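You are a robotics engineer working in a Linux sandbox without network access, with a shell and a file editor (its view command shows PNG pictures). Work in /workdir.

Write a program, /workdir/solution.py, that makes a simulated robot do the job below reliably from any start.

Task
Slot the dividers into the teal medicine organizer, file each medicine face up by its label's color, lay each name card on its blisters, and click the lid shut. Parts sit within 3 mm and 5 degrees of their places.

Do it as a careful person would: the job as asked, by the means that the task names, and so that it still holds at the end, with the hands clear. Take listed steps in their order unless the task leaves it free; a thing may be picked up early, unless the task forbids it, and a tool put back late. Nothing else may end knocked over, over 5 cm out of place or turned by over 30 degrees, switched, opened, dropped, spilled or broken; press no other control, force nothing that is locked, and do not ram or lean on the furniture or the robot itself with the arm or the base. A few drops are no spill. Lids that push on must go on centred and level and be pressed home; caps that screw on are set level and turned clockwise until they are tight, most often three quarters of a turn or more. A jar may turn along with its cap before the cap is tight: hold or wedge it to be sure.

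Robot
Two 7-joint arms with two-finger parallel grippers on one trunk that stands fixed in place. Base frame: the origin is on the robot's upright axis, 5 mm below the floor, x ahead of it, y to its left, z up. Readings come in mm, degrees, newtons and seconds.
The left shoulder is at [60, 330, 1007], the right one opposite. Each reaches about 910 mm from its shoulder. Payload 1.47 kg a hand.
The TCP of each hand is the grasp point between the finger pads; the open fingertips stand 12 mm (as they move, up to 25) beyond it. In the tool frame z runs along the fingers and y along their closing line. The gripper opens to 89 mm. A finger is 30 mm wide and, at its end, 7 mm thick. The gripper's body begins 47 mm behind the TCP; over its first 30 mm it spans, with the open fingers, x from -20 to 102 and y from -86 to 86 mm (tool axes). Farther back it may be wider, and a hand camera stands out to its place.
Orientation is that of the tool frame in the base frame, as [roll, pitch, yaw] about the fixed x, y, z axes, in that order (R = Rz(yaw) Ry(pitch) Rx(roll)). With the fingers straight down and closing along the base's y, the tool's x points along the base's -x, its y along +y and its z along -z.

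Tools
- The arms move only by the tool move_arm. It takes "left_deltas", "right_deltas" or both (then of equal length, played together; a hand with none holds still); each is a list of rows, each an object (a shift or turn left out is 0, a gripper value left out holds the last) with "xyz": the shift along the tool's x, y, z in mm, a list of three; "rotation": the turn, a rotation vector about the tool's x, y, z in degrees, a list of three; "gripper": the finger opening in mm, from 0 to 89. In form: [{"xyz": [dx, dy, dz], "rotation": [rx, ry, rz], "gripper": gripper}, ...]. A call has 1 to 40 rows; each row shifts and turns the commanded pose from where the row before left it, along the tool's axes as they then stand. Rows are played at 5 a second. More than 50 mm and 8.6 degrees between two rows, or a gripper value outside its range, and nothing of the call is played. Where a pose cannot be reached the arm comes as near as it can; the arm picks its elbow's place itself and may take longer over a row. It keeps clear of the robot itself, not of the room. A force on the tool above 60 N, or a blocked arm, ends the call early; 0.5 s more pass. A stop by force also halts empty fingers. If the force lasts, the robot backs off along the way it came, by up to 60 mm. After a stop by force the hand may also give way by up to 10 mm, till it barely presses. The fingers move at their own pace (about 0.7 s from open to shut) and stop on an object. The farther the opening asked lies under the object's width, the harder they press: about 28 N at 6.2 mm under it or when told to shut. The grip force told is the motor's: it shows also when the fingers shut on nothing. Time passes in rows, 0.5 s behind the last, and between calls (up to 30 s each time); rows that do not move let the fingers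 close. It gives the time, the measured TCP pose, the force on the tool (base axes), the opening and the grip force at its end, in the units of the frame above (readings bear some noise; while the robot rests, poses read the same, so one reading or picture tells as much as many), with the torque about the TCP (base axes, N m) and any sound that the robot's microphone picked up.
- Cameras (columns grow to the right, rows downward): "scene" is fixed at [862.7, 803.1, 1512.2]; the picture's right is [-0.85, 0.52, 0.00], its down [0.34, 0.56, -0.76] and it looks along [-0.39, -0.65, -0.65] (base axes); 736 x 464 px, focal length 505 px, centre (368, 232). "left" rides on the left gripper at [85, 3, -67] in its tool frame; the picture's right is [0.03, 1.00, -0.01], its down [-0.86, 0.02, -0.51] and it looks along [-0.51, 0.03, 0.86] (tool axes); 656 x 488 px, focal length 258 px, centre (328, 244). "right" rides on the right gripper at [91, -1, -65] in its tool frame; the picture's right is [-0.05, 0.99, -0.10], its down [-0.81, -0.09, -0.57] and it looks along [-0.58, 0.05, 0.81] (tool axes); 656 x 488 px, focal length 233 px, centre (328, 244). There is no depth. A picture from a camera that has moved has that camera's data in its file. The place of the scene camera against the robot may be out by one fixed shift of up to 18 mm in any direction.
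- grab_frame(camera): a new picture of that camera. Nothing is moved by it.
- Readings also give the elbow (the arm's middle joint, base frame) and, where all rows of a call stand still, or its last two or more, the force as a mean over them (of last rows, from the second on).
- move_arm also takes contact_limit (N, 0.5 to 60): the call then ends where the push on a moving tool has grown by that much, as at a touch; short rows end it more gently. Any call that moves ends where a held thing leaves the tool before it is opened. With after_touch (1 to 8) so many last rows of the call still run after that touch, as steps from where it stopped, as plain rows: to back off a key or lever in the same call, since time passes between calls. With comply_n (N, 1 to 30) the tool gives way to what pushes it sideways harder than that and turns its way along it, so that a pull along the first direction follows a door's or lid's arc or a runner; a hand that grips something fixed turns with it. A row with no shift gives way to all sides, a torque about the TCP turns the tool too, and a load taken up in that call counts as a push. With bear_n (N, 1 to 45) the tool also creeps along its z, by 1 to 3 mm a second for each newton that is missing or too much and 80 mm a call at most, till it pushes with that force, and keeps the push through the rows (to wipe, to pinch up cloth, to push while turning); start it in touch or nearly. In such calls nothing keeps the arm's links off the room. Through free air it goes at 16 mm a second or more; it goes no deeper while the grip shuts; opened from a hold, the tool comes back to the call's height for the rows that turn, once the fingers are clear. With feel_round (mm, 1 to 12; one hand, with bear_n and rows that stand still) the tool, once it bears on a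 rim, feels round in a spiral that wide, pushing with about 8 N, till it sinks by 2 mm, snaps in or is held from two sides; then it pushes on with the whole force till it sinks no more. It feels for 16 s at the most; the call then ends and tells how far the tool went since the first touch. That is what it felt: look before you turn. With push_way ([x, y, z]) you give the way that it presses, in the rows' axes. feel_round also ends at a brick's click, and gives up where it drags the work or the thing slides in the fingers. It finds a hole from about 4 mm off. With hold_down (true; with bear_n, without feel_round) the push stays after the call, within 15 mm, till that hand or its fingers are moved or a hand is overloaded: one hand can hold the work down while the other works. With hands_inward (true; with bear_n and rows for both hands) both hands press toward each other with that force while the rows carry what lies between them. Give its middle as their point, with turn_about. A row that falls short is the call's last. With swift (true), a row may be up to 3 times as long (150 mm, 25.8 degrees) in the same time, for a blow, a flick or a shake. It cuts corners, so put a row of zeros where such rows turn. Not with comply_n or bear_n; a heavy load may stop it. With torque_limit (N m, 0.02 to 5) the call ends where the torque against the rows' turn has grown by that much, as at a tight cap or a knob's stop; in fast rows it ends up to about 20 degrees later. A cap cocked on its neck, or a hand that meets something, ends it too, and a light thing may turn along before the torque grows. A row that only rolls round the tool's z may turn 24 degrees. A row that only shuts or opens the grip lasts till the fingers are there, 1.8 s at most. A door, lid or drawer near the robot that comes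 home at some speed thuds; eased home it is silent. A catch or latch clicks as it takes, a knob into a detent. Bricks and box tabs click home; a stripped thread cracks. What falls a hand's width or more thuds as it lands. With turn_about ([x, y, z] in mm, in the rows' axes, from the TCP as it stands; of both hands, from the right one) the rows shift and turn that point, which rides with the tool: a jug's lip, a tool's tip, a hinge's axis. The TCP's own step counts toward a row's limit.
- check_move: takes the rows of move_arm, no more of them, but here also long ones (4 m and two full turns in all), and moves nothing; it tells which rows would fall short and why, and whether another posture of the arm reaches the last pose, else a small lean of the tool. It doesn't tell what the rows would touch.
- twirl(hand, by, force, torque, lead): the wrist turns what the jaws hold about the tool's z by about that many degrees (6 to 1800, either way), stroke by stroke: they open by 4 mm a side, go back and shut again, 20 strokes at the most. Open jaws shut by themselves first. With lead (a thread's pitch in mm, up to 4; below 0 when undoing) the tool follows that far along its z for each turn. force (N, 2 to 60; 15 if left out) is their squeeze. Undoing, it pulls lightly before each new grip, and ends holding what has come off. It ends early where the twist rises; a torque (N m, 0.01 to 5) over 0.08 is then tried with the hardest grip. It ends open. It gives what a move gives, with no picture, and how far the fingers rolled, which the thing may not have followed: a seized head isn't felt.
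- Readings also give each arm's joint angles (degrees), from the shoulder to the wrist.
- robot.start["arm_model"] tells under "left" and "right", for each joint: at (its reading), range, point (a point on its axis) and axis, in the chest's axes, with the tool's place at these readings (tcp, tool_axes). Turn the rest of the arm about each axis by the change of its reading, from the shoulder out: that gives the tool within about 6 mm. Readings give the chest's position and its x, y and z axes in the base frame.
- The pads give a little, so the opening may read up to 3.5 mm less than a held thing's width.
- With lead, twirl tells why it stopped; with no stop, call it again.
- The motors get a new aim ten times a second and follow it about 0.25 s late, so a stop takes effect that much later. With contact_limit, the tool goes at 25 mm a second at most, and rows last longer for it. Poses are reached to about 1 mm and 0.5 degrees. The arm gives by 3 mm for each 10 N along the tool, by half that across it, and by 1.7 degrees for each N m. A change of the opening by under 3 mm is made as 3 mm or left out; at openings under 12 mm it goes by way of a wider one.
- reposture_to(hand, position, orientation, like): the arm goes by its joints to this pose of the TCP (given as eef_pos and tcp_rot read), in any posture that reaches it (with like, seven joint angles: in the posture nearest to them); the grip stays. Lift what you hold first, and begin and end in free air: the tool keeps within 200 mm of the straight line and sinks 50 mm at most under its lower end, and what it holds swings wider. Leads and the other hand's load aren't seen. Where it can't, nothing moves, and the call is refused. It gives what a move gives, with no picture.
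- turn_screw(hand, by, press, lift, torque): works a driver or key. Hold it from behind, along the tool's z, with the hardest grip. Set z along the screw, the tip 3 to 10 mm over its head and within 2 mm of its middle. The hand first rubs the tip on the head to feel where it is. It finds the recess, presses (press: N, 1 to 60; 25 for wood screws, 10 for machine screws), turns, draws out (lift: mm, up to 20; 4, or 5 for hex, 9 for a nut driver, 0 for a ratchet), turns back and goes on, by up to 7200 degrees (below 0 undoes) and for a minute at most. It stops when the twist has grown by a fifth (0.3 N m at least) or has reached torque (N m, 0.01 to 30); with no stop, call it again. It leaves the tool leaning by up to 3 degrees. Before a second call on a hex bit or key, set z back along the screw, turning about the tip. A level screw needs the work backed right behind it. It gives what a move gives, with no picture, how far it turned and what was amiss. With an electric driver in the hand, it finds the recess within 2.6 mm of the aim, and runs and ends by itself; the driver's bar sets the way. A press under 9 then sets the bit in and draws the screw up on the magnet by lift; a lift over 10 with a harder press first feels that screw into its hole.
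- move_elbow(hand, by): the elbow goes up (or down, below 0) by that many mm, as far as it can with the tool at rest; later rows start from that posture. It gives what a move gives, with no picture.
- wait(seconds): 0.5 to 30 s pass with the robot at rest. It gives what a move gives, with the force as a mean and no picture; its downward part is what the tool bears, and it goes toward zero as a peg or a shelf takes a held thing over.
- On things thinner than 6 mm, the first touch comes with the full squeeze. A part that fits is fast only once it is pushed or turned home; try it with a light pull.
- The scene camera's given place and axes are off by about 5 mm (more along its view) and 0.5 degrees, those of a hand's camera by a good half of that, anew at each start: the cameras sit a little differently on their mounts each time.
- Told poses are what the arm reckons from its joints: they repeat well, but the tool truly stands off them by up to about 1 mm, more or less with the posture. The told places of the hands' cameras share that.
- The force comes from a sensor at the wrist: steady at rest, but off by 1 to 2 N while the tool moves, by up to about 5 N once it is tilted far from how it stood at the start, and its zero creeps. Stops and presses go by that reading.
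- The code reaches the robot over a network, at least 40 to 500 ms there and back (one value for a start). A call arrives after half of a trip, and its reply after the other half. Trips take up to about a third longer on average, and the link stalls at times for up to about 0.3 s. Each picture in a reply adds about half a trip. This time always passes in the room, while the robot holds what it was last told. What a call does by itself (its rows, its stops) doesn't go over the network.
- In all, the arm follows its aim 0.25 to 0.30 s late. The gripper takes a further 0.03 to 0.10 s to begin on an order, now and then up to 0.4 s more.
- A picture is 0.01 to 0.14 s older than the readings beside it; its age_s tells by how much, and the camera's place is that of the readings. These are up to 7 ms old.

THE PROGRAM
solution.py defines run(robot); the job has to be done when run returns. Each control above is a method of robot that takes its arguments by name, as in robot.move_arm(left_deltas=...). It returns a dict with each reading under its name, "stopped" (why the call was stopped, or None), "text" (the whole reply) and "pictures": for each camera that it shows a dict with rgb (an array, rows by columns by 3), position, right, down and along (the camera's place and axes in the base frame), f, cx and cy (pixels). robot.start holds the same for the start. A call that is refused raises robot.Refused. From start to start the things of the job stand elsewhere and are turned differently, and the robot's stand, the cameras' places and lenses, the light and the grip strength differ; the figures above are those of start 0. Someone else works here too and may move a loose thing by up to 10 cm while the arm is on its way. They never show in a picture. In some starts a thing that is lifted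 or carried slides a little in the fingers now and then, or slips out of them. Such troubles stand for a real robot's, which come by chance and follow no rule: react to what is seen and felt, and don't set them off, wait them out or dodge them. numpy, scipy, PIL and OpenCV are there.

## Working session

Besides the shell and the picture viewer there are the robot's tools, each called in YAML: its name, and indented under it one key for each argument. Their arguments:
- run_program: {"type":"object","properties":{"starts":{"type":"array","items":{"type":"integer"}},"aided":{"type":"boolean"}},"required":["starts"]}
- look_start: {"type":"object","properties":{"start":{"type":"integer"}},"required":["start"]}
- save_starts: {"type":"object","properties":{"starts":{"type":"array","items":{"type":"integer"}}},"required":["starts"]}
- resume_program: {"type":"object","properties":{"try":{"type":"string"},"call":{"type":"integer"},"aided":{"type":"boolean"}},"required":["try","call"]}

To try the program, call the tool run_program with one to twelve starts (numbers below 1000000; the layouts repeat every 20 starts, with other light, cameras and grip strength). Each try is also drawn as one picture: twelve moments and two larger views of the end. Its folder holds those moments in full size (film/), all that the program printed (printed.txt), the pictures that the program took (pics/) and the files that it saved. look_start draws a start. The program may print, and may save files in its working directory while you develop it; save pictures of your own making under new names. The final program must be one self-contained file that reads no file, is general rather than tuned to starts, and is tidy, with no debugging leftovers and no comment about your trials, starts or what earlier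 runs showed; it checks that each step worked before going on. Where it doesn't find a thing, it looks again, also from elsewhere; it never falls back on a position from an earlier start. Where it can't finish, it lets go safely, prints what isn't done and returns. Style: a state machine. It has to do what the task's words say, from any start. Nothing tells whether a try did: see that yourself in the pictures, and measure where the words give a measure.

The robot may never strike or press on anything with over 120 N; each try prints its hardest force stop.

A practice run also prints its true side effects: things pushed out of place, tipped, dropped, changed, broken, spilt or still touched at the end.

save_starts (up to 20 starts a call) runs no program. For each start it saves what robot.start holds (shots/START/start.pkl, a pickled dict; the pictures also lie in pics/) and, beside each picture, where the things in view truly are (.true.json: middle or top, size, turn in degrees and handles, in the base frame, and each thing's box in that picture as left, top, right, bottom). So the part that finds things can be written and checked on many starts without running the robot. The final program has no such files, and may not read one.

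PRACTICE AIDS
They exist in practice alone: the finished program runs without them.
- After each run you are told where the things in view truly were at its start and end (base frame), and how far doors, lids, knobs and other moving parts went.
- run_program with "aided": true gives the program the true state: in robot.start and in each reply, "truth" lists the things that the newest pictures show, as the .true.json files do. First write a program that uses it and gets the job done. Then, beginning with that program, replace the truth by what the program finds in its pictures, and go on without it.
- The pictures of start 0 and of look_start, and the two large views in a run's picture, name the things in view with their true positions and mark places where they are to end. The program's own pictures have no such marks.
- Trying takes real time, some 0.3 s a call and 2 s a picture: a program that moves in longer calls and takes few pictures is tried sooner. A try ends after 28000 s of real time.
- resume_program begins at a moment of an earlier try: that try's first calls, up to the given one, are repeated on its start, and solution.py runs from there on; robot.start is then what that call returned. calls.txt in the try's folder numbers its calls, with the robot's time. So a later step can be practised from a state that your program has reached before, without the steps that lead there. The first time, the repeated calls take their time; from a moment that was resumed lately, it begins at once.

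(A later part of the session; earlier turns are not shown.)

run_program:
  starts: [712,713,714,715,716,717,718,719,720,721,722,723]

```text
start 712: the program ran to its end; ended at 689 s after 379 calls; force stops 0; side effects: none; picture: runs/033_start712/film.png
truly, at the start (base frame, mm): teal medicine organizer middle [553.0, 94.0, 831.0], turned -82.0 degrees; white divider middle [506.0, -100.0, 833.0], turned 99.0 degrees; white divider middle [512.0, -131.0, 833.0], turned 99.0 degrees; white divider middle [517.0, -163.0, 833.0], turned 99.0 degrees; white divider middle [522.0, -195.0, 833.0], turned 99.0 degrees; cold and cough carton middle [656.0, 273.0, 822.0], turned -148.0 degrees; antacid tub middle [472.0, 398.0, 826.0], turned -178.0 degrees; lip gel pot middle [483.0, 333.0, 822.0], turned -13.0 degrees; blue blister bundle middle [643.0, 473.0, 821.0], turned 157.0 degrees; cramp relief card middle [661.0, -235.0, 825.0], turned -98.0 degrees; green blister bundle middle [579.0, 348.0, 821.0], turned -116.0 degrees; gas relief card middle [683.0, -80.0, 825.0], turned -98.0 degrees; pink blister bundle middle [552.0, 257.0, 821.0], turned -163.0 degrees; allergy relief card middle [672.0, -157.0, 825.0], turned -98.0 degrees; divider holder middle [514.0, -147.0, 818.0], turned -81.0 degrees; teal medicine organizer lid middle [673.0, 111.0, 922.0], turned to 122.0 degrees (shut 0.0, open 122.0)
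truly, at the end (base frame, mm): teal medicine organizer middle [563.0, 77.0, 831.0], turned -83.0 degrees; white divider middle [532.0, 34.0, 832.0], turned 97.0 degrees; white divider middle [522.0, 109.0, 832.0], turned 97.0 degrees; white divider middle [605.0, 44.0, 832.0], turned -83.0 degrees; white divider middle [596.0, 118.0, 832.0], turned -83.0 degrees; cold and cough carton middle [591.0, 156.0, 826.0], turned -83.0 degrees; antacid tub middle [601.0, 80.0, 830.0], turned -177.0 degrees; lip gel pot middle [610.0, 6.0, 827.0], turned -18.0 degrees; blue blister bundle middle [518.0, 147.0, 825.0], turned 97.0 degrees; cramp relief card middle [517.0, 148.0, 836.0], turned -83.0 degrees; green blister bundle middle [527.0, 72.0, 825.0], turned -83.0 degrees; gas relief card middle [526.0, 72.0, 836.0], turned -83.0 degrees; pink blister bundle middle [536.0, -2.0, 825.0], turned -83.0 degrees; allergy relief card middle [536.0, -3.0, 836.0], turned -83.0 degrees; softgel blister middle [667.0, -554.0, 814.0], turned -91.0 degrees
truly, parts that move: teal medicine organizer lid turns from 0 (shut) to 122 (open) degrees: 122 at the start, -0 to 122 on the way, -0 at the end; scale tare button slides from 0 (shut) to 2 (open) mm: -0 at the start, -0 to -0 on the way, -0 at the end; thermometer key slides from 0 (shut) to 1 (open) mm: -0 at the start, -0 to -0 on the way, -0 at the end; print key slides from 0 (shut) to 2 (open) mm: -0 at the start, -0 to -0 on the way, -0 at the end; next name key slides from 0 (shut) to 2 (open) mm: -0 at the start, -0 to -0 on the way, -0 at the end
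grasp: the fingers missed the pink blister bundle
The organizer is filled and shut.

start 713: the program ran to its end; ended at 585 s after 301 calls; force stops 0; side effects: none; picture: runs/033_start713/film.png
truly, at the start (base frame, mm): teal medicine organizer middle [538.0, 91.0, 833.0], turned -87.0 degrees; white divider middle [542.0, -85.0, 835.0], turned 73.0 degrees; white divider middle [532.0, -116.0, 835.0], turned 73.0 degrees; white divider middle [522.0, -147.0, 835.0], turned 73.0 degrees; white divider middle [513.0, -177.0, 835.0], turned 73.0 degrees; cold and cough carton middle [546.0, 462.0, 824.0], turned -95.0 degrees; antacid tub middle [603.0, 278.0, 828.0], turned 22.0 degrees; lip gel pot middle [462.0, 454.0, 824.0], turned -110.0 degrees; blue blister bundle middle [463.0, 378.0, 823.0], turned -117.0 degrees; cramp relief card middle [686.0, -240.0, 827.0], turned -69.0 degrees; green blister bundle middle [557.0, 351.0, 823.0], turned -155.0 degrees; gas relief card middle [627.0, -86.0, 827.0], turned -69.0 degrees; pink blister bundle middle [522.0, 270.0, 823.0], turned -149.0 degrees; allergy relief card middle [657.0, -163.0, 827.0], turned -69.0 degrees; divider holder middle [527.0, -131.0, 820.0], turned -107.0 degrees; teal medicine organizer lid middle [659.0, 97.0, 924.0], turned to 122.0 degrees (shut 0.0, open 122.0)
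truly, at the end (base frame, mm): teal medicine organizer middle [538.0, 92.0, 833.0], turned -87.0 degrees; white divider middle [504.0, 53.0, 834.0], turned 92.0 degrees; white divider middle [501.0, 128.0, 834.0], turned 93.0 degrees; white divider middle [577.0, 56.0, 834.0], turned 92.0 degrees; white divider middle [574.0, 131.0, 834.0], turned 93.0 degrees; cold and cough carton middle [573.0, 168.0, 828.0], turned -88.0 degrees; antacid tub middle [575.0, 94.0, 832.0], turned 14.0 degrees; lip gel pot middle [578.0, 19.0, 829.0], turned -118.0 degrees; blue blister bundle middle [499.0, 166.0, 827.0], turned -87.0 degrees; cramp relief card middle [498.0, 165.0, 838.0], turned -87.0 degrees; green blister bundle middle [502.0, 91.0, 827.0], turned -88.0 degrees; gas relief card middle [503.0, 89.0, 838.0], turned -87.0 degrees; pink blister bundle middle [505.0, 16.0, 827.0], turned -87.0 degrees; allergy relief card middle [506.0, 14.0, 838.0], turned -87.0 degrees
truly, parts that move: teal medicine organizer lid turns from 0 (shut) to 122 (open) degrees: 122 at the start, -0 to 122 on the way, -0 at the end; scale tare button slides from 0 (shut) to 2 (open) mm: -0 at the start, -0 to -0 on the way, -0 at the end; printer power key slides from 0 (shut) to 2 (open) mm: -0 at the start, -0 to -0 on the way, -0 at the end; left drawer slides from 0 (shut) to 340 (open) mm: 0 at the start, 0 to 0 on the way, 0 at the end; thermometer key slides from 0 (shut) to 1 (open) mm: -0 at the start, -0 to -0 on the way, -0 at the end
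The organizer is filled and shut.

start 714: the program ran to its end; ended at 604 s after 308 calls; force stops 0; side effects: none; picture: runs/033_start714/film.png
truly, at the start (base frame, mm): teal medicine organizer middle [523.0, 134.0, 847.0], turned -84.0 degrees; white divider middle [494.0, -68.0, 849.0], turned 85.0 degrees; white divider middle [491.0, -100.0, 849.0], turned 85.0 degrees; white divider middle [489.0, -132.0, 849.0], turned 85.0 degrees; white divider middle [486.0, -164.0, 849.0], turned 85.0 degrees; cold and cough carton middle [559.0, 299.0, 838.0], turned -177.0 degrees; antacid tub middle [457.0, 379.0, 842.0], turned 27.0 degrees; lip gel pot middle [574.0, 401.0, 838.0], turned 57.0 degrees; blue blister bundle middle [644.0, 499.0, 836.0], turned -65.0 degrees; cramp relief card middle [616.0, -202.0, 840.0], turned -86.0 degrees; green blister bundle middle [447.0, 473.0, 836.0], turned 21.0 degrees; gas relief card middle [605.0, -48.0, 840.0], turned -86.0 degrees; pink blister bundle middle [474.0, 302.0, 836.0], turned 98.0 degrees; allergy relief card middle [610.0, -125.0, 840.0], turned -86.0 degrees; divider holder middle [490.0, -116.0, 833.0], turned -95.0 degrees; teal medicine organizer lid middle [644.0, 146.0, 937.0], turned to 122.0 degrees (shut 0.0, open 122.0)
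truly, at the end (base frame, mm): teal medicine organizer middle [526.0, 133.0, 847.0], turned -84.0 degrees; white divider middle [559.0, 173.0, 848.0], turned 96.0 degrees; white divider middle [494.0, 91.0, 848.0], turned 96.0 degrees; white divider middle [567.0, 99.0, 848.0], turned 95.0 degrees; white divider middle [486.0, 167.0, 848.0], turned 96.0 degrees; cold and cough carton middle [554.0, 212.0, 842.0], turned 96.0 degrees; antacid tub middle [562.0, 137.0, 846.0], turned 21.0 degrees; lip gel pot middle [571.0, 62.0, 842.0], turned 60.0 degrees; blue blister bundle middle [483.0, 204.0, 840.0], turned -84.0 degrees; cramp relief card middle [480.0, 204.0, 851.0], turned -84.0 degrees; green blister bundle middle [490.0, 130.0, 840.0], turned 95.0 degrees; gas relief card middle [489.0, 129.0, 851.0], turned -84.0 degrees; allergy relief card middle [497.0, 54.0, 851.0], turned -85.0 degrees
truly, parts that move: teal medicine organizer lid turns from 0 (shut) to 122 (open) degrees: 122 at the start, -0 to 122 on the way, -0 at the end; scale tare button slides from 0 (shut) to 2 (open) mm: -0 at the start, -0 to -0 on the way, -0 at the end; thermometer key slides from 0 (shut) to 2 (open) mm: -0 at the start, -0 to -0 on the way, -0 at the end; printer power key slides from 0 (shut) to 2 (open) mm: -0 at the start, -0 to -0 on the way, -0 at the end; next name key slides from 0 (shut) to 2 (open) mm: -0 at the start, -0 to -0 on the way, -0 at the end; left drawer slides from 0 (shut) to 340 (open) mm: 0 at the start, 0 to 0 on the way, 0 at the end
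The organizer is filled and shut.

start 715: the program ran to its end; ended at 514 s after 308 calls; force stops 0; side effects: none; picture: runs/033_start715/film.png
truly, at the start (base frame, mm): teal medicine organizer middle [380.0, 94.0, 839.0], turned -78.0 degrees; white divider middle [361.0, -115.0, 841.0], turned 135.0 degrees; white divider middle [383.0, -138.0, 841.0], turned 135.0 degrees; white divider middle [406.0, -160.0, 841.0], turned 135.0 degrees; white divider middle [429.0, -183.0, 841.0], turned 135.0 degrees; cold and cough carton middle [391.0, 269.0, 830.0], turned -140.0 degrees; antacid tub middle [275.0, 350.0, 834.0], turned 85.0 degrees; lip gel pot middle [391.0, 346.0, 830.0], turned -107.0 degrees; blue blister bundle middle [303.0, 257.0, 829.0], turned 51.0 degrees; cramp relief card middle [509.0, -238.0, 834.0], turned -79.0 degrees; green blister bundle middle [499.0, 462.0, 829.0], turned 19.0 degrees; gas relief card middle [476.0, -66.0, 834.0], turned -79.0 degrees; pink blister bundle middle [325.0, 437.0, 829.0], turned 32.0 degrees; allergy relief card middle [492.0, -152.0, 834.0], turned -79.0 degrees; teal medicine organizer lid middle [498.0, 120.0, 930.0], turned to 122.0 degrees (shut 0.0, open 122.0); scale tare button middle [534.0, 326.0, 837.0], slid to -0.0 (shut 0.0, open 2.0)
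truly, at the end (base frame, mm): teal medicine organizer middle [381.0, 95.0, 839.0], turned -78.0 degrees; white divider middle [410.0, 140.0, 840.0], turned -78.0 degrees; white divider middle [426.0, 66.0, 840.0], turned -78.0 degrees; white divider middle [338.0, 124.0, 840.0], turned 102.0 degrees; white divider middle [354.0, 50.0, 840.0], turned 102.0 degrees; cold and cough carton middle [402.0, 177.0, 834.0], turned -78.0 degrees; antacid tub middle [419.0, 102.0, 838.0], turned 100.0 degrees; lip gel pot middle [434.0, 29.0, 834.0], turned -105.0 degrees; blue blister bundle middle [330.0, 160.0, 833.0], turned 102.0 degrees; cramp relief card middle [330.0, 161.0, 844.0], turned -78.0 degrees; green blister bundle middle [347.0, 86.0, 833.0], turned 103.0 degrees; gas relief card middle [347.0, 89.0, 844.0], turned -78.0 degrees; pink blister bundle middle [362.0, 14.0, 833.0], turned 102.0 degrees; allergy relief card middle [363.0, 13.0, 844.0], turned -78.0 degrees; sponge middle [478.0, 584.0, 835.0]; softgel blister middle [587.0, -522.0, 822.0], turned -53.0 degrees
truly, parts that move: teal medicine organizer lid turns from 0 (shut) to 122 (open) degrees: 122 at the start, -0 to 122 on the way, -0 at the end; scale tare button slides from 0 (shut) to 2 (open) mm: -0 at the start, -0 to -0 on the way, -0 at the end; print key slides from 0 (shut) to 2 (open) mm: -0 at the start, -0 to -0 on the way, -0 at the end; thermometer key slides from 0 (shut) to 2 (open) mm: -0 at the start, -0 to -0 on the way, -0 at the end; next name key slides from 0 (shut) to 2 (open) mm: -0 at the start, -0 to -0 on the way, -0 at the end
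The organizer is filled and shut.

start 716: the program ran to its end; ended at 658 s after 343 calls; force stops 0; side effects: none; picture: runs/033_start716/film.png
truly, at the start (base frame, mm): teal medicine organizer middle [485.0, 62.0, 843.0], turned -97.0 degrees; white divider middle [442.0, -167.0, 845.0], turned 110.0 degrees; white divider middle [453.0, -197.0, 845.0], turned 110.0 degrees; white divider middle [464.0, -227.0, 845.0], turned 110.0 degrees; white divider middle [476.0, -257.0, 845.0], turned 110.0 degrees; cold and cough carton middle [498.0, 333.0, 834.0], turned 25.0 degrees; antacid tub middle [499.0, 211.0, 838.0], turned -47.0 degrees; lip gel pot middle [598.0, 203.0, 834.0], turned 26.0 degrees; blue blister bundle middle [471.0, 434.0, 833.0], turned 40.0 degrees; cramp relief card middle [586.0, -291.0, 837.0], turned -106.0 degrees; green blister bundle middle [435.0, 307.0, 833.0], turned -66.0 degrees; gas relief card middle [632.0, -129.0, 837.0], turned -106.0 degrees; pink blister bundle middle [556.0, 408.0, 833.0], turned 113.0 degrees; allergy relief card middle [609.0, -210.0, 837.0], turned -106.0 degrees; divider holder middle [459.0, -212.0, 830.0], turned -70.0 degrees; teal medicine organizer lid middle [604.0, 47.0, 934.0], turned to 122.0 degrees (shut 0.0, open 122.0)
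truly, at the end (base frame, mm): teal medicine organizer middle [485.0, 61.0, 843.0], turned -98.0 degrees; white divider middle [528.0, 93.0, 844.0], turned -98.0 degrees; white divider middle [517.0, 19.0, 844.0], turned -98.0 degrees; white divider middle [454.0, 103.0, 844.0], turned 82.0 degrees; white divider middle [444.0, 29.0, 844.0], turned 82.0 degrees; cold and cough carton middle [533.0, 130.0, 838.0], turned 82.0 degrees; antacid tub middle [521.0, 56.0, 842.0], turned -63.0 degrees; lip gel pot middle [512.0, -19.0, 839.0], turned 129.0 degrees; blue blister bundle middle [461.0, 141.0, 837.0], turned 82.0 degrees; cramp relief card middle [459.0, 140.0, 848.0], turned -97.0 degrees; green blister bundle middle [450.0, 67.0, 837.0], turned -98.0 degrees; gas relief card middle [449.0, 66.0, 848.0], turned -97.0 degrees; pink blister bundle middle [440.0, -8.0, 837.0], turned 83.0 degrees; allergy relief card middle [439.0, -8.0, 848.0], turned -97.0 degrees; softgel blister middle [655.0, -507.0, 826.0], turned -103.0 degrees; divider holder middle [459.0, -212.0, 830.0], turned -70.0 degrees
truly, parts that move: teal medicine organizer lid turns from 0 (shut) to 122 (open) degrees: 122 at the start, 0 to 122 on the way, -0 at the end; printer power key slides from 0 (shut) to 2 (open) mm: -0 at the start, -0 to -0 on the way, -0 at the end; scale tare button slides from 0 (shut) to 2 (open) mm: -0 at the start, -0 to -0 on the way, -0 at the end; next name key slides from 0 (shut) to 2 (open) mm: -0 at the start, -0 to -0 on the way, -0 at the end; print key slides from 0 (shut) to 2 (open) mm: -0 at the start, -0 to -0 on the way, -0 at the end; left drawer slides from 0 (shut) to 340 (open) mm: 0 at the start, 0 to 0 on the way, 0 at the end; thermometer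 key slides from 0 (shut) to 1 (open) mm: -0 at the start, -0 to -0 on the way, -0 at the end
approach: the purple tub is not where it was
The organizer is filled and shut.

start 717: the program ran to its end; ended at 566 s after 337 calls; force stops 0; side effects: none; picture: runs/033_start717/film.png
truly, at the start (base frame, mm): teal medicine organizer middle [461.0, 117.0, 839.0], turned -108.0 degrees; white divider middle [411.0, -36.0, 841.0], turned -79.0 degrees; white divider middle [417.0, -68.0, 841.0], turned 100.0 degrees; white divider middle [423.0, -99.0, 841.0], turned 100.0 degrees; white divider middle [416.0, -152.0, 836.0], turned 97.0 degrees; cold and cough carton middle [393.0, 286.0, 830.0], turned 155.0 degrees; antacid tub middle [428.0, 360.0, 834.0], turned 57.0 degrees; lip gel pot middle [506.0, 310.0, 830.0], turned -178.0 degrees; blue blister bundle middle [399.0, 457.0, 829.0], turned -66.0 degrees; cramp relief card middle [501.0, -261.0, 834.0], turned -91.0 degrees; green blister bundle middle [532.0, 356.0, 829.0], turned -28.0 degrees; gas relief card middle [503.0, -93.0, 834.0], turned -91.0 degrees; pink blister bundle middle [556.0, 486.0, 829.0], turned -62.0 degrees; allergy relief card middle [502.0, -177.0, 834.0], turned -91.0 degrees; divider holder middle [420.0, -84.0, 826.0], turned -80.0 degrees; teal medicine organizer lid middle [575.0, 80.0, 930.0], turned to 122.0 degrees (shut 0.0, open 122.0)
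truly, at the end (base frame, mm): teal medicine organizer middle [462.0, 119.0, 839.0], turned -108.0 degrees; white divider middle [486.0, 71.0, 840.0], turned -108.0 degrees; white divider middle [440.0, 166.0, 840.0], turned 72.0 degrees; white divider middle [416.0, 95.0, 840.0], turned 72.0 degrees; white divider middle [509.0, 142.0, 840.0], turned -108.0 degrees; cold and cough carton middle [522.0, 180.0, 834.0], turned 71.0 degrees; antacid tub middle [498.0, 108.0, 838.0], turned 58.0 degrees; lip gel pot middle [473.0, 36.0, 834.0], turned 167.0 degrees; blue blister bundle middle [453.0, 202.0, 833.0], turned -109.0 degrees; cramp relief card middle [451.0, 202.0, 844.0], turned -109.0 degrees; green blister bundle middle [429.0, 130.0, 833.0], turned -108.0 degrees; gas relief card middle [427.0, 129.0, 844.0], turned -108.0 degrees; pink blister bundle middle [405.0, 59.0, 833.0], turned -108.0 degrees; allergy relief card middle [405.0, 58.0, 844.0], turned -109.0 degrees; sponge middle [673.0, 515.0, 835.0]
truly, parts that move: teal medicine organizer lid turns from 0 (shut) to 122 (open) degrees: 122 at the start, -0 to 122 on the way, -0 at the end; scale tare button slides from 0 (shut) to 2 (open) mm: -0 at the start, -0 to -0 on the way, -0 at the end; green carton flap turns from 0 (shut) to 95 (open) degrees: 62 at the start, 62 to 62 on the way, 62 at the end; print key slides from 0 (shut) to 2 (open) mm: -0 at the start, -0 to -0 on the way, -0 at the end; printer power key slides from 0 (shut) to 2 (open) mm: -0 at the start, -0 to -0 on the way, -0 at the end; left drawer slides from 0 (shut) to 340 (open) mm: 0 at the start, 0 to 0 on the way, 0 at the end
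The organizer is filled and shut.

start 718: the program ran to its end; ended at 536 s after 303 calls; force stops 0; side effects: none; picture: runs/033_start718/film.png
truly, at the start (base frame, mm): teal medicine organizer middle [548.0, 35.0, 832.0], turned -94.0 degrees; white divider middle [437.0, -177.0, 829.0], turned 101.0 degrees; white divider middle [443.0, -229.0, 834.0], turned 95.0 degrees; white divider middle [446.0, -261.0, 834.0], turned 95.0 degrees; white divider middle [449.0, -293.0, 834.0], turned 95.0 degrees; cold and cough carton middle [627.0, 301.0, 823.0], turned 110.0 degrees; antacid tub middle [636.0, 375.0, 827.0], turned 84.0 degrees; lip gel pot middle [491.0, 223.0, 823.0], turned -3.0 degrees; blue blister bundle middle [702.0, 372.0, 821.0], turned 110.0 degrees; cramp relief card middle [540.0, -339.0, 825.0], turned -129.0 degrees; green blister bundle middle [605.0, 215.0, 821.0], turned -103.0 degrees; gas relief card middle [641.0, -214.0, 825.0], turned -129.0 degrees; pink blister bundle middle [522.0, 382.0, 821.0], turned 62.0 degrees; allergy relief card middle [590.0, -277.0, 825.0], turned -129.0 degrees; divider holder middle [445.0, -245.0, 818.0], turned -85.0 degrees; teal medicine organizer lid middle [668.0, 25.0, 922.0], turned to 122.0 degrees (shut 0.0, open 122.0)
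truly, at the end (base frame, mm): teal medicine organizer middle [552.0, 34.0, 832.0], turned -96.0 degrees; white divider middle [593.0, 67.0, 833.0], turned -96.0 degrees; white divider middle [584.0, -8.0, 833.0], turned -96.0 degrees; white divider middle [520.0, 75.0, 833.0], turned 84.0 degrees; white divider middle [512.0, 0.0, 833.0], turned 84.0 degrees; cold and cough carton middle [597.0, 105.0, 827.0], turned 84.0 degrees; antacid tub middle [588.0, 30.0, 831.0], turned 82.0 degrees; lip gel pot middle [581.0, -45.0, 827.0], turned 2.0 degrees; cramp relief card middle [523.0, 114.0, 836.0], turned -96.0 degrees; green blister bundle middle [515.0, 38.0, 825.0], turned -96.0 degrees; gas relief card middle [515.0, 38.0, 836.0], turned -96.0 degrees; pink blister bundle middle [508.0, -38.0, 825.0], turned 84.0 degrees; allergy relief card middle [508.0, -37.0, 836.0], turned -96.0 degrees; divider holder middle [445.0, -245.0, 818.0], turned -85.0 degrees; digital thermometer middle [627.0, -440.0, 816.0], turned -133.0 degrees
truly, parts that move: teal medicine organizer lid turns from 0 (shut) to 122 (open) degrees: 122 at the start, -0 to 122 on the way, -0 at the end; scale tare button slides from 0 (shut) to 2 (open) mm: -0 at the start, -0 to -0 on the way, -0 at the end; thermometer key slides from 0 (shut) to 2 (open) mm: -0 at the start, -0 to -0 on the way, -0 at the end; print key slides from 0 (shut) to 2 (open) mm: -0 at the start, -0 to -0 on the way, -0 at the end; next name key slides from 0 (shut) to 2 (open) mm: -0 at the start, -0 to -0 on the way, -0 at the end; printer power key slides from 0 (shut) to 2 (open) mm: -0 at the start, -0 to -0 on the way, -0 at the end; left drawer slides from 0 (shut) to 340 (open) mm: 0 at the start,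 0 to 0 on the way, 0 at the end
The organizer is filled and shut.

start 719: the program ran to its end; ended at 529 s after 300 calls; force stops 0; side effects: none; picture: runs/033_start719/film.png
truly, at the start (base frame, mm): teal medicine organizer middle [436.0, 56.0, 847.0], turned -90.0 degrees; white divider middle [431.0, -143.0, 849.0], turned 81.0 degrees; white divider middle [426.0, -175.0, 849.0], turned 81.0 degrees; white divider middle [421.0, -207.0, 849.0], turned 81.0 degrees; white divider middle [416.0, -238.0, 849.0], turned 81.0 degrees; cold and cough carton middle [378.0, 314.0, 838.0], turned -82.0 degrees; antacid tub middle [516.0, 337.0, 842.0], turned -6.0 degrees; lip gel pot middle [526.0, 269.0, 838.0], turned -85.0 degrees; blue blister bundle middle [416.0, 465.0, 836.0], turned 81.0 degrees; cramp relief card middle [610.0, -257.0, 839.0], turned -76.0 degrees; green blister bundle middle [603.0, 422.0, 836.0], turned -109.0 degrees; gas relief card middle [567.0, -87.0, 839.0], turned -76.0 degrees; pink blister bundle middle [389.0, 232.0, 836.0], turned -173.0 degrees; allergy relief card middle [588.0, -172.0, 839.0], turned -76.0 degrees; divider holder middle [424.0, -191.0, 833.0], turned -99.0 degrees; teal medicine organizer lid middle [556.0, 56.0, 937.0], turned to 122.0 degrees (shut 0.0, open 122.0)
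truly, at the end (base frame, mm): teal medicine organizer middle [439.0, 54.0, 847.0], turned -90.0 degrees; white divider middle [476.0, 92.0, 848.0], turned 90.0 degrees; white divider middle [403.0, 92.0, 848.0], turned 90.0 degrees; white divider middle [476.0, 17.0, 848.0], turned 89.0 degrees; white divider middle [403.0, 17.0, 848.0], turned 89.0 degrees; cold and cough carton middle [476.0, 129.0, 842.0], turned -91.0 degrees; antacid tub middle [477.0, 54.0, 846.0], turned -1.0 degrees; lip gel pot middle [476.0, -21.0, 842.0], turned -97.0 degrees; blue blister bundle middle [402.0, 129.0, 840.0], turned 89.0 degrees; cramp relief card middle [402.0, 130.0, 851.0], turned -90.0 degrees; green blister bundle middle [404.0, 54.0, 840.0], turned -90.0 degrees; gas relief card middle [403.0, 57.0, 851.0], turned -91.0 degrees; pink blister bundle middle [402.0, -20.0, 840.0], turned -90.0 degrees; allergy relief card middle [402.0, -19.0, 851.0], turned -91.0 degrees; sponge middle [646.0, 558.0, 842.0]; divider holder middle [423.0, -191.0, 833.0], turned -99.0 degrees
truly, parts that move: teal medicine organizer lid turns from 0 (shut) to 122 (open) degrees: 122 at the start, -0 to 122 on the way, -0 at the end; scale tare button slides from 0 (shut) to 2 (open) mm: -0 at the start, -0 to -0 on the way, -0 at the end; next name key slides from 0 (shut) to 2 (open) mm: -0 at the start, -0 to -0 on the way, -0 at the end; left drawer slides from 0 (shut) to 340 (open) mm: 0 at the start, 0 to 0 on the way, 0 at the end; thermometer key slides from 0 (shut) to 1 (open) mm: -0 at the start, -0 to -0 on the way, -0 at the end; print key slides from 0 (shut) to 2 (open) mm: -0 at the start, -0 to -0 on the way, -0 at the end; printer power key slides from 0 (shut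) to 2 (open) mm: -0 at the start, -0 to -0 on the way, -0 at the end
The organizer is filled and shut.

start 720: the program ran to its end; ended at 625 s after 305 calls; force stops 0; side effects: none; picture: runs/033_start720/film.png
truly, at the start (base frame, mm): teal medicine organizer middle [544.0, 198.0, 846.0], turned -99.0 degrees; white divider middle [505.0, 38.0, 843.0], turned 126.0 degrees; white divider middle [534.0, -9.0, 848.0], turned 126.0 degrees; white divider middle [553.0, -35.0, 848.0], turned 126.0 degrees; white divider middle [571.0, -61.0, 848.0], turned 126.0 degrees; cold and cough carton middle [491.0, 491.0, 837.0], turned 44.0 degrees; antacid tub middle [550.0, 478.0, 841.0], turned -92.0 degrees; lip gel pot middle [611.0, 391.0, 837.0], turned -134.0 degrees; blue blister bundle middle [461.0, 562.0, 836.0], turned 87.0 degrees; cramp relief card middle [665.0, -131.0, 841.0], turned -92.0 degrees; green blister bundle middle [556.0, 554.0, 836.0], turned -50.0 degrees; gas relief card middle [672.0, 27.0, 841.0], turned -92.0 degrees; pink blister bundle middle [499.0, 379.0, 836.0], turned 179.0 degrees; allergy relief card middle [669.0, -52.0, 841.0], turned -92.0 degrees; divider holder middle [543.0, -22.0, 833.0], turned -54.0 degrees; teal medicine organizer lid middle [664.0, 179.0, 936.0], turned to 122.0 degrees (shut 0.0, open 122.0)
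truly, at the end (base frame, mm): teal medicine organizer middle [546.0, 195.0, 846.0], turned -100.0 degrees; white divider middle [588.0, 226.0, 847.0], turned 80.0 degrees; white divider middle [576.0, 152.0, 847.0], turned 80.0 degrees; white divider middle [516.0, 238.0, 847.0], turned -99.0 degrees; white divider middle [503.0, 164.0, 847.0], turned -99.0 degrees; cold and cough carton middle [596.0, 263.0, 841.0], turned 80.0 degrees; antacid tub middle [583.0, 189.0, 845.0], turned -99.0 degrees; lip gel pot middle [570.0, 115.0, 841.0], turned -128.0 degrees; cramp relief card middle [522.0, 277.0, 851.0], turned -100.0 degrees; green blister bundle middle [509.0, 201.0, 840.0], turned -99.0 degrees; gas relief card middle [510.0, 200.0, 851.0], turned -99.0 degrees; pink blister bundle middle [498.0, 127.0, 840.0], turned -99.0 degrees; allergy relief card middle [497.0, 128.0, 851.0], turned -100.0 degrees
truly, parts that move: teal medicine organizer lid turns from 0 (shut) to 122 (open) degrees: 122 at the start, -0 to 122 on the way, -0 at the end; scale tare button slides from 0 (shut) to 2 (open) mm: -0 at the start, -0 to -0 on the way, -0 at the end; print key slides from 0 (shut) to 2 (open) mm: -0 at the start, -0 to -0 on the way, -0 at the end; next name key slides from 0 (shut) to 2 (open) mm: -0 at the start, -0 to -0 on the way, -0 at the end; thermometer key slides from 0 (shut) to 1 (open) mm: -0 at the start, -0 to -0 on the way, -0 at the end
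The organizer is filled and shut.

start 721: the program ran to its end; ended at 705 s after 352 calls; force stops 0; side effects: none; picture: runs/033_start721/film.png
truly, at the start (base frame, mm): teal medicine organizer middle [537.0, 139.0, 850.0], turned -90.0 degrees; white divider middle [496.0, -84.0, 852.0], turned 93.0 degrees; white divider middle [498.0, -116.0, 852.0], turned 93.0 degrees; white divider middle [499.0, -148.0, 852.0], turned 93.0 degrees; white divider middle [501.0, -180.0, 852.0], turned 93.0 degrees; cold and cough carton middle [600.0, 419.0, 841.0], turned 138.0 degrees; antacid tub middle [446.0, 296.0, 845.0], turned -154.0 degrees; lip gel pot middle [495.0, 454.0, 841.0], turned 22.0 degrees; blue blister bundle middle [546.0, 498.0, 839.0], turned -180.0 degrees; cramp relief card middle [615.0, -231.0, 844.0], turned -102.0 degrees; green blister bundle middle [436.0, 406.0, 839.0], turned -87.0 degrees; gas relief card middle [650.0, -62.0, 844.0], turned -102.0 degrees; pink blister bundle middle [590.0, 348.0, 839.0], turned -177.0 degrees; allergy relief card middle [633.0, -146.0, 844.0], turned -102.0 degrees; divider holder middle [498.0, -132.0, 836.0], turned -87.0 degrees; card rest middle [633.0, -146.0, 836.0], turned -102.0 degrees
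truly, at the end (base frame, mm): teal medicine organizer middle [540.0, 138.0, 850.0], turned -90.0 degrees; white divider middle [576.0, 101.0, 851.0], turned 90.0 degrees; white divider middle [503.0, 101.0, 851.0], turned 90.0 degrees; white divider middle [577.0, 176.0, 851.0], turned 90.0 degrees; white divider middle [504.0, 176.0, 851.0], turned 90.0 degrees; cold and cough carton middle [577.0, 213.0, 845.0], turned 89.0 degrees; antacid tub middle [577.0, 139.0, 849.0], turned -171.0 degrees; lip gel pot middle [577.0, 64.0, 845.0], turned 10.0 degrees; blue blister bundle middle [505.0, 213.0, 843.0], turned -90.0 degrees; cramp relief card middle [503.0, 214.0, 855.0], turned -90.0 degrees; green blister bundle middle [504.0, 139.0, 843.0], turned -91.0 degrees; gas relief card middle [502.0, 140.0, 855.0], turned -90.0 degrees; pink blister bundle middle [503.0, 64.0, 843.0], turned -90.0 degrees; allergy relief card middle [502.0, 64.0, 855.0], turned -91.0 degrees; sponge middle [669.0, 576.0, 845.0]
truly, parts that move: teal medicine organizer lid turns from 0 (shut) to 122 (open) degrees: 122 at the start, -0 to 122 on the way, -0 at the end; scale tare button slides from 0 (shut) to 2 (open) mm: -0 at the start, -0 to -0 on the way, -0 at the end; thermometer key slides from 0 (shut) to 2 (open) mm: -0 at the start, -0 to -0 on the way, -0 at the end; print key slides from 0 (shut) to 2 (open) mm: -0 at the start, -0 to -0 on the way, -0 at the end; left drawer slides from 0 (shut) to 340 (open) mm: 0 at the start, 0 to 0 on the way, 0 at the end
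grasp: the fingers missed the pink blister bundle
The organizer is filled and shut.

start 722: the program ran to its end; ended at 642 s after 325 calls; force stops 1, the hardest at 60 N; side effects: none; picture: runs/033_start722/film.png
truly, at the start (base frame, mm): teal medicine organizer middle [475.0, 122.0, 842.0], turned -83.0 degrees; white divider middle [462.0, -45.0, 844.0], turned 89.0 degrees; white divider middle [461.0, -77.0, 844.0], turned 89.0 degrees; white divider middle [461.0, -109.0, 844.0], turned 89.0 degrees; white divider middle [464.0, -163.0, 839.0], turned 93.0 degrees; cold and cough carton middle [594.0, 310.0, 833.0], turned -50.0 degrees; antacid tub middle [524.0, 379.0, 837.0], turned -127.0 degrees; lip gel pot middle [431.0, 325.0, 833.0], turned -109.0 degrees; blue blister bundle middle [449.0, 452.0, 831.0], turned -35.0 degrees; cramp relief card middle [601.0, -146.0, 835.0], turned -90.0 degrees; green blister bundle middle [655.0, 490.0, 831.0], turned 179.0 degrees; gas relief card middle [601.0, 13.0, 835.0], turned -90.0 degrees; pink blister bundle middle [509.0, 286.0, 831.0], turned 46.0 degrees; allergy relief card middle [601.0, -67.0, 835.0], turned -90.0 degrees; divider holder middle [461.0, -93.0, 828.0], turned -91.0 degrees; teal medicine organizer lid middle [595.0, 137.0, 932.0], turned to 122.0 degrees (shut 0.0, open 122.0)
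truly, at the end (base frame, mm): teal medicine organizer middle [476.0, 121.0, 842.0], turned -83.0 degrees; white divider middle [445.0, 79.0, 843.0], turned 97.0 degrees; white divider middle [435.0, 154.0, 843.0], turned 97.0 degrees; white divider middle [518.0, 88.0, 843.0], turned 97.0 degrees; white divider middle [509.0, 163.0, 843.0], turned -83.0 degrees; cold and cough carton middle [504.0, 201.0, 837.0], turned -83.0 degrees; antacid tub middle [513.0, 126.0, 841.0], turned -120.0 degrees; lip gel pot middle [523.0, 52.0, 837.0], turned -107.0 degrees; blue blister bundle middle [432.0, 191.0, 835.0], turned -83.0 degrees; cramp relief card middle [430.0, 192.0, 847.0], turned -83.0 degrees; green blister bundle middle [440.0, 116.0, 835.0], turned 97.0 degrees; gas relief card middle [440.0, 118.0, 847.0], turned -83.0 degrees; pink blister bundle middle [450.0, 42.0, 835.0], turned 97.0 degrees; allergy relief card middle [449.0, 42.0, 847.0], turned -83.0 degrees; softgel blister middle [572.0, -505.0, 824.0], turned -98.0 degrees; softgel blister middle [638.0, -458.0, 824.0], turned -93.0 degrees
truly, parts that move: teal medicine organizer lid turns from 0 (shut) to 122 (open) degrees: 122 at the start, -0 to 122 on the way, -0 at the end; scale tare button slides from 0 (shut) to 2 (open) mm: -0 at the start, -0 to -0 on the way, -0 at the end; thermometer key slides from 0 (shut) to 1 (open) mm: -0 at the start, -0 to -0 on the way, -0 at the end; print key slides from 0 (shut) to 2 (open) mm: -0 at the start, -0 to -0 on the way, -0 at the end; next name key slides from 0 (shut) to 2 (open) mm: -0 at the start, -0 to -0 on the way, -0 at the end; printer power key slides from 0 (shut) to 2 (open) mm: -0 at the start, -0 to -0 on the way, -0 at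 the end; left drawer slides from 0 (shut) to 340 (open) mm: 0 at the start, 0 to 0 on the way, 0 at the end
check: the yellow pot is off its place
The organizer is filled and shut.

start 723: the program ran to its end; ended at 480 s after 304 calls; force stops 0; side effects: none; picture: runs/033_start723/film.png
truly, at the start (base frame, mm): teal medicine organizer middle [493.0, 166.0, 837.0], turned -80.0 degrees; white divider middle [440.0, -35.0, 839.0], turned 88.0 degrees; white divider middle [439.0, -67.0, 839.0], turned 88.0 degrees; white divider middle [437.0, -99.0, 839.0], turned 88.0 degrees; white divider middle [436.0, -130.0, 839.0], turned 88.0 degrees; cold and cough carton middle [569.0, 515.0, 828.0], turned -24.0 degrees; antacid tub middle [399.0, 364.0, 832.0], turned 107.0 degrees; lip gel pot middle [486.0, 353.0, 828.0], turned 97.0 degrees; blue blister bundle middle [354.0, 464.0, 827.0], turned 91.0 degrees; cramp relief card middle [605.0, -210.0, 831.0], turned -62.0 degrees; green blister bundle middle [413.0, 502.0, 827.0], turned 74.0 degrees; gas relief card middle [524.0, -59.0, 831.0], turned -62.0 degrees; pink blister bundle middle [443.0, 419.0, 827.0], turned 22.0 degrees; allergy relief card middle [564.0, -134.0, 831.0], turned -62.0 degrees; teal medicine organizer lid middle [612.0, 188.0, 928.0], turned to 122.0 degrees (shut 0.0, open 122.0); divider holder middle [438.0, -83.0, 824.0], turned -92.0 degrees
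truly, at the end (base frame, mm): teal medicine organizer middle [500.0, 163.0, 837.0], turned -80.0 degrees; white divider middle [471.0, 119.0, 838.0], turned 99.0 degrees; white divider middle [457.0, 193.0, 838.0], turned 99.0 degrees; white divider middle [530.0, 206.0, 838.0], turned 100.0 degrees; white divider middle [543.0, 132.0, 838.0], turned 100.0 degrees; cold and cough carton middle [524.0, 243.0, 832.0], turned -80.0 degrees; antacid tub middle [536.0, 169.0, 836.0], turned 99.0 degrees; lip gel pot middle [550.0, 95.0, 832.0], turned 104.0 degrees; blue blister bundle middle [452.0, 231.0, 831.0], turned 100.0 degrees; cramp relief card middle [451.0, 231.0, 842.0], turned -81.0 degrees; green blister bundle middle [465.0, 156.0, 831.0], turned 100.0 degrees; gas relief card middle [464.0, 156.0, 842.0], turned -81.0 degrees; allergy relief card middle [476.0, 83.0, 842.0], turned -80.0 degrees; sponge middle [644.0, 591.0, 833.0]
truly, parts that move: teal medicine organizer lid turns from 0 (shut) to 122 (open) degrees: 122 at the start, -0 to 122 on the way, -0 at the end; scale tare button slides from 0 (shut) to 2 (open) mm: -0 at the start, -0 to -0 on the way, -0 at the end; print key slides from 0 (shut) to 2 (open) mm: -0 at the start, -0 to -0 on the way, -0 at the end; printer power key slides from 0 (shut) to 2 (open) mm: -0 at the start, -0 to -0 on the way, -0 at the end; next name key slides from 0 (shut) to 2 (open) mm: -0 at the start, -0 to -0 on the way, -0 at the end; left drawer slides from 0 (shut) to 340 (open) mm: 0 at the start, 0 to 0 on the way, 0 at the end; thermometer key slides from 0 (shut) to 2 (open) mm: -0 at the start, -0 to -0 on the way, -0 at the end
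The organizer is filled and shut.
```

```bash
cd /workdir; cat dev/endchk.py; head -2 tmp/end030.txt
```

```text
"""stdin lines: start: box x y yaw ; then x y [yaw] for 4 dividers, carton, tub, pot, blue, card, green, card, pink, card"""
import sys, numpy as np
names=['d']*4+['carton','tub','pot','blue','bcard','green','gcard','pink','pcard']
seat={'carton':(36.7,75.4),'tub':(36.7,0),'pot':(36.7,-75.4),'blue':(-36.7,75.4),'bcard':(-36.7,75.4),'green':(-36.7,0),'gcard':(-36.7,0),'pink':(-36.7,-75.4),'pcard':(-36.7,-75.4)}
allv={}
for ln in sys.stdin:
    if not ln.strip(): continue
    s,r=ln.split(':'); P=[[float(x) for x in p.split()] for p in r.split(';')]
    bx,by,yaw=P[0]; 
    # best rigid fit of yaw within the rounding, by the dividers
    def loc(p,yaw):
        a=np.radians(yaw+90); d=np.array(p[:2])-(bx,by); return np.array([d@(np.cos(a),np.sin(a))-0.5,d@(-np.sin(a),np.cos(a))])
    out=[]
    for n,p in zip(names,P[1:]):
        if not p: continue
        q=loc(p,yaw); t=seat.get(n) or (36.7*np.sign(q[0]),37.7*np.sign(q[1])); e=q-t
        allv.setdefault(n,[]).append(e)
        out.append((np.hypot(*e),n,e,abs((p[2]-yaw+45)%90-45) if len(p)>2 else 0))
    out.sort(key=lambda o:-o[0]); print(s,*('%s %.1f (%.1f %.1f)'%(o[1],o[0],*o[2]) for o in out[:3]),'yaw',max(o[3] for o in out))
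if len(sys.argv)>1:
    for n,v in allv.items(): print(n,np.round(np.mean(v,0),2),np.round(np.std(v,0),2))
600: 546 198 -99;589 229 81;578 155 81;516 241 -99;505 166 -98;594 268 81;583 191;571 118;522 279 82;522 277 -99;510 202 -99;510 202 -99;499 129 -99;498 128 -99
601: 540 137 -90;578 175 90;504 99 90;504 175 90;577 100 -90;579 212 91;577 137;578 62;504 211 91;504 213 -90;505 137 -89;505 138 -90;504 62 -89;504 62 -90
```

```bash
cd /workdir && cat > tmp/end033.txt <<'E'
712: 563 77 -83;532 34 97;522 109 97;605 44 -83;596 118 -83;591 156 -83;601 80;610 6;518 147 97;517 148 -83;527 72 -83;526 72 -83;536 -2 -83;536 -3 -83
713: 538 92 -87;504 53 92;501 128 93;577 56 92;574 131 93;573 168 -88;575 94;578 19;499 166 -87;498 165 -87;502 91 -88;503 89 -87;505 16 -87;506 14 -87
714: 526 133 -84;559 173 96;494 91 96;567 99 95;486 167 96;554 212 96;562 137;571 62;483 204 -84;480 204 -84;490 130 95;489 129 -84;;497 54 -85
715: 381 95 -78;410 140 -78;426 66 -78;338 124 102;354 50 102;402 177 -78;419 102;434 29;330 160 102;330 161 -78;347 86 103;347 89 -78;362 14 102;363 13 -78
716: 485 61 -98;528 93 -98;517 19 -98;454 103 82;444 29 82;533 130 82;521 56;512 -19;461 141 82;459 140 -97;450 67 -98;449 66 -97;440 -8 83;439 -8 -97
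717: 462 119 -108;486 71 -108;440 166 72;416 95 72;509 142 -108;522 180 71;498 108;473 36;453 202 -109;451 202 -109;429 130 -108;427 129 -108;405 59 -108;405 58 -109
718: 552 34 -96;593 67 -96;584 -8 -96;520 75 84;512 0 84;597 105 84;588 30;581 -45;;523 114 -96;515 38 -96;515 38 -96;508 -38 84;508 -37 -96
719: 439 54 -90;476 92 90;403 92 90;476 17 89;403 17 89;476 129 -91;477 54;476 -21;402 129 89;402 130 -90;404 54 -90;403 57 -91;402 -20 -90;402 -19 -91
720: 546 195 -100;588 226 80;576 152 80;516 238 -99;503 164 -99;596 263 80;583 189;570 115;;522 277 -100;509 201 -99;510 200 -99;498 127 -99;497 128 -100
721: 540 138 -90;576 101 90;503 101 90;577 176 90;504 176 90;577 213 89;577 139;577 64;505 213 -90;503 214 -90;504 139 -91;502 140 -90;503 64 -90;502 64 -91
722: 476 121 -83;445 79 97;435 154 97;518 88 97;509 163 -83;504 201 -83;513 126;523 52;432 191 -83;430 192 -83;440 116 97;440 118 -83;450 42 97;449 42 -83
723: 500 163 -80;471 119 99;457 193 99;530 206 100;543 132 100;524 243 -80;536 169;550 95;452 231 100;451 231 -81;465 156 100;464 156 -81;;476 83 -80
E
python3 dev/endchk.py s < tmp/end033.txt; echo; cat tmp/end030.txt tmp/end033.txt | python3 dev/endchk.py s | tail -10
```

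```text
712 tub 1.9 (0.9 -1.7) gcard 1.2 (-1.1 -0.5) d 1.2 (0.2 -1.2) yaw 0
713 carton 2.2 (1.7 -1.3) gcard 1.6 (1.1 -1.2) pink 1.4 (-0.7 1.2) yaw 1.0
714 bcard 2.1 (-2.1 0.0) d 1.4 (-0.2 -1.4) carton 1.1 (-1.1 0.2) yaw 1.0
715 gcard 2.1 (1.7 1.2) green 2.0 (1.1 -1.7) pcard 1.9 (1.5 -1.1) yaw 1.0
716 pink 1.5 (1.2 0.8) blue 1.4 (1.3 0.5) green 1.3 (0.7 1.1) yaw 1.0
717 blue 2.1 (2.0 0.8) carton 1.5 (1.0 1.2) green 1.4 (1.4 0.3) yaw 1.0
718 bcard 1.5 (-1.0 1.1) d 1.2 (-1.0 -0.7) green 1.0 (-1.0 0.1) yaw 0.0
719 gcard 3.0 (0.2 3.0) pcard 2.5 (-0.8 2.4) pink 1.6 (-0.8 1.4) yaw 1.0
720 bcard 2.1 (-1.7 1.2) green 1.4 (-1.3 -0.5) gcard 1.3 (-0.1 -1.3) yaw 1.0
721 gcard 2.7 (-1.8 2.0) pcard 2.3 (-1.8 1.4) pink 1.6 (-0.8 1.4) yaw 1.0
722 pot 1.6 (1.0 1.2) gcard 1.4 (0.1 1.4) blue 1.2 (1.1 -0.6) yaw 0
723 pcard 1.5 (-1.3 0.8) d 1.2 (-0.9 -0.7) green 1.0 (0.5 -0.8) yaw 1.0
d [ 0.01 -0.16] [0.54 0.56]
carton [ 0.3  -0.09] [0.66 0.64]
tub [ 0.01 -0.02] [0.76 0.71]
pot [0.12 0.22] [0.67 0.61]
blue [ 0.74 -0.16] [0.78 0.57]
bcard [-0.72  0.31] [0.65 0.58]
green [ 0.23 -0.01] [0.79 0.83]
gcard [-0.23  0.22] [0.93 1.33]
pink [0.15 0.54] [0.72 0.67]
pcard [-0.26  0.31] [0.87 0.96]

d [ 0.02 -0.02] [0.56 0.54]
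carton [ 0.47 -0.11] [0.8 0.9]
tub [-0.12 -0.15] [0.74 0.76]
pot [-0.   0.4] [0.64 0.71]
blue [ 0.5  -0.13] [0.75 0.76]
bcard [-0.25  0.12] [0.89 0.82]
green [ 0.19 -0.1 ] [0.79 0.77]
gcard [-0.15  0.15] [0.87 1.16]
pink [0.01 0.24] [0.8  0.68]
pcard [-0.18  0.23] [0.8  0.88]
```

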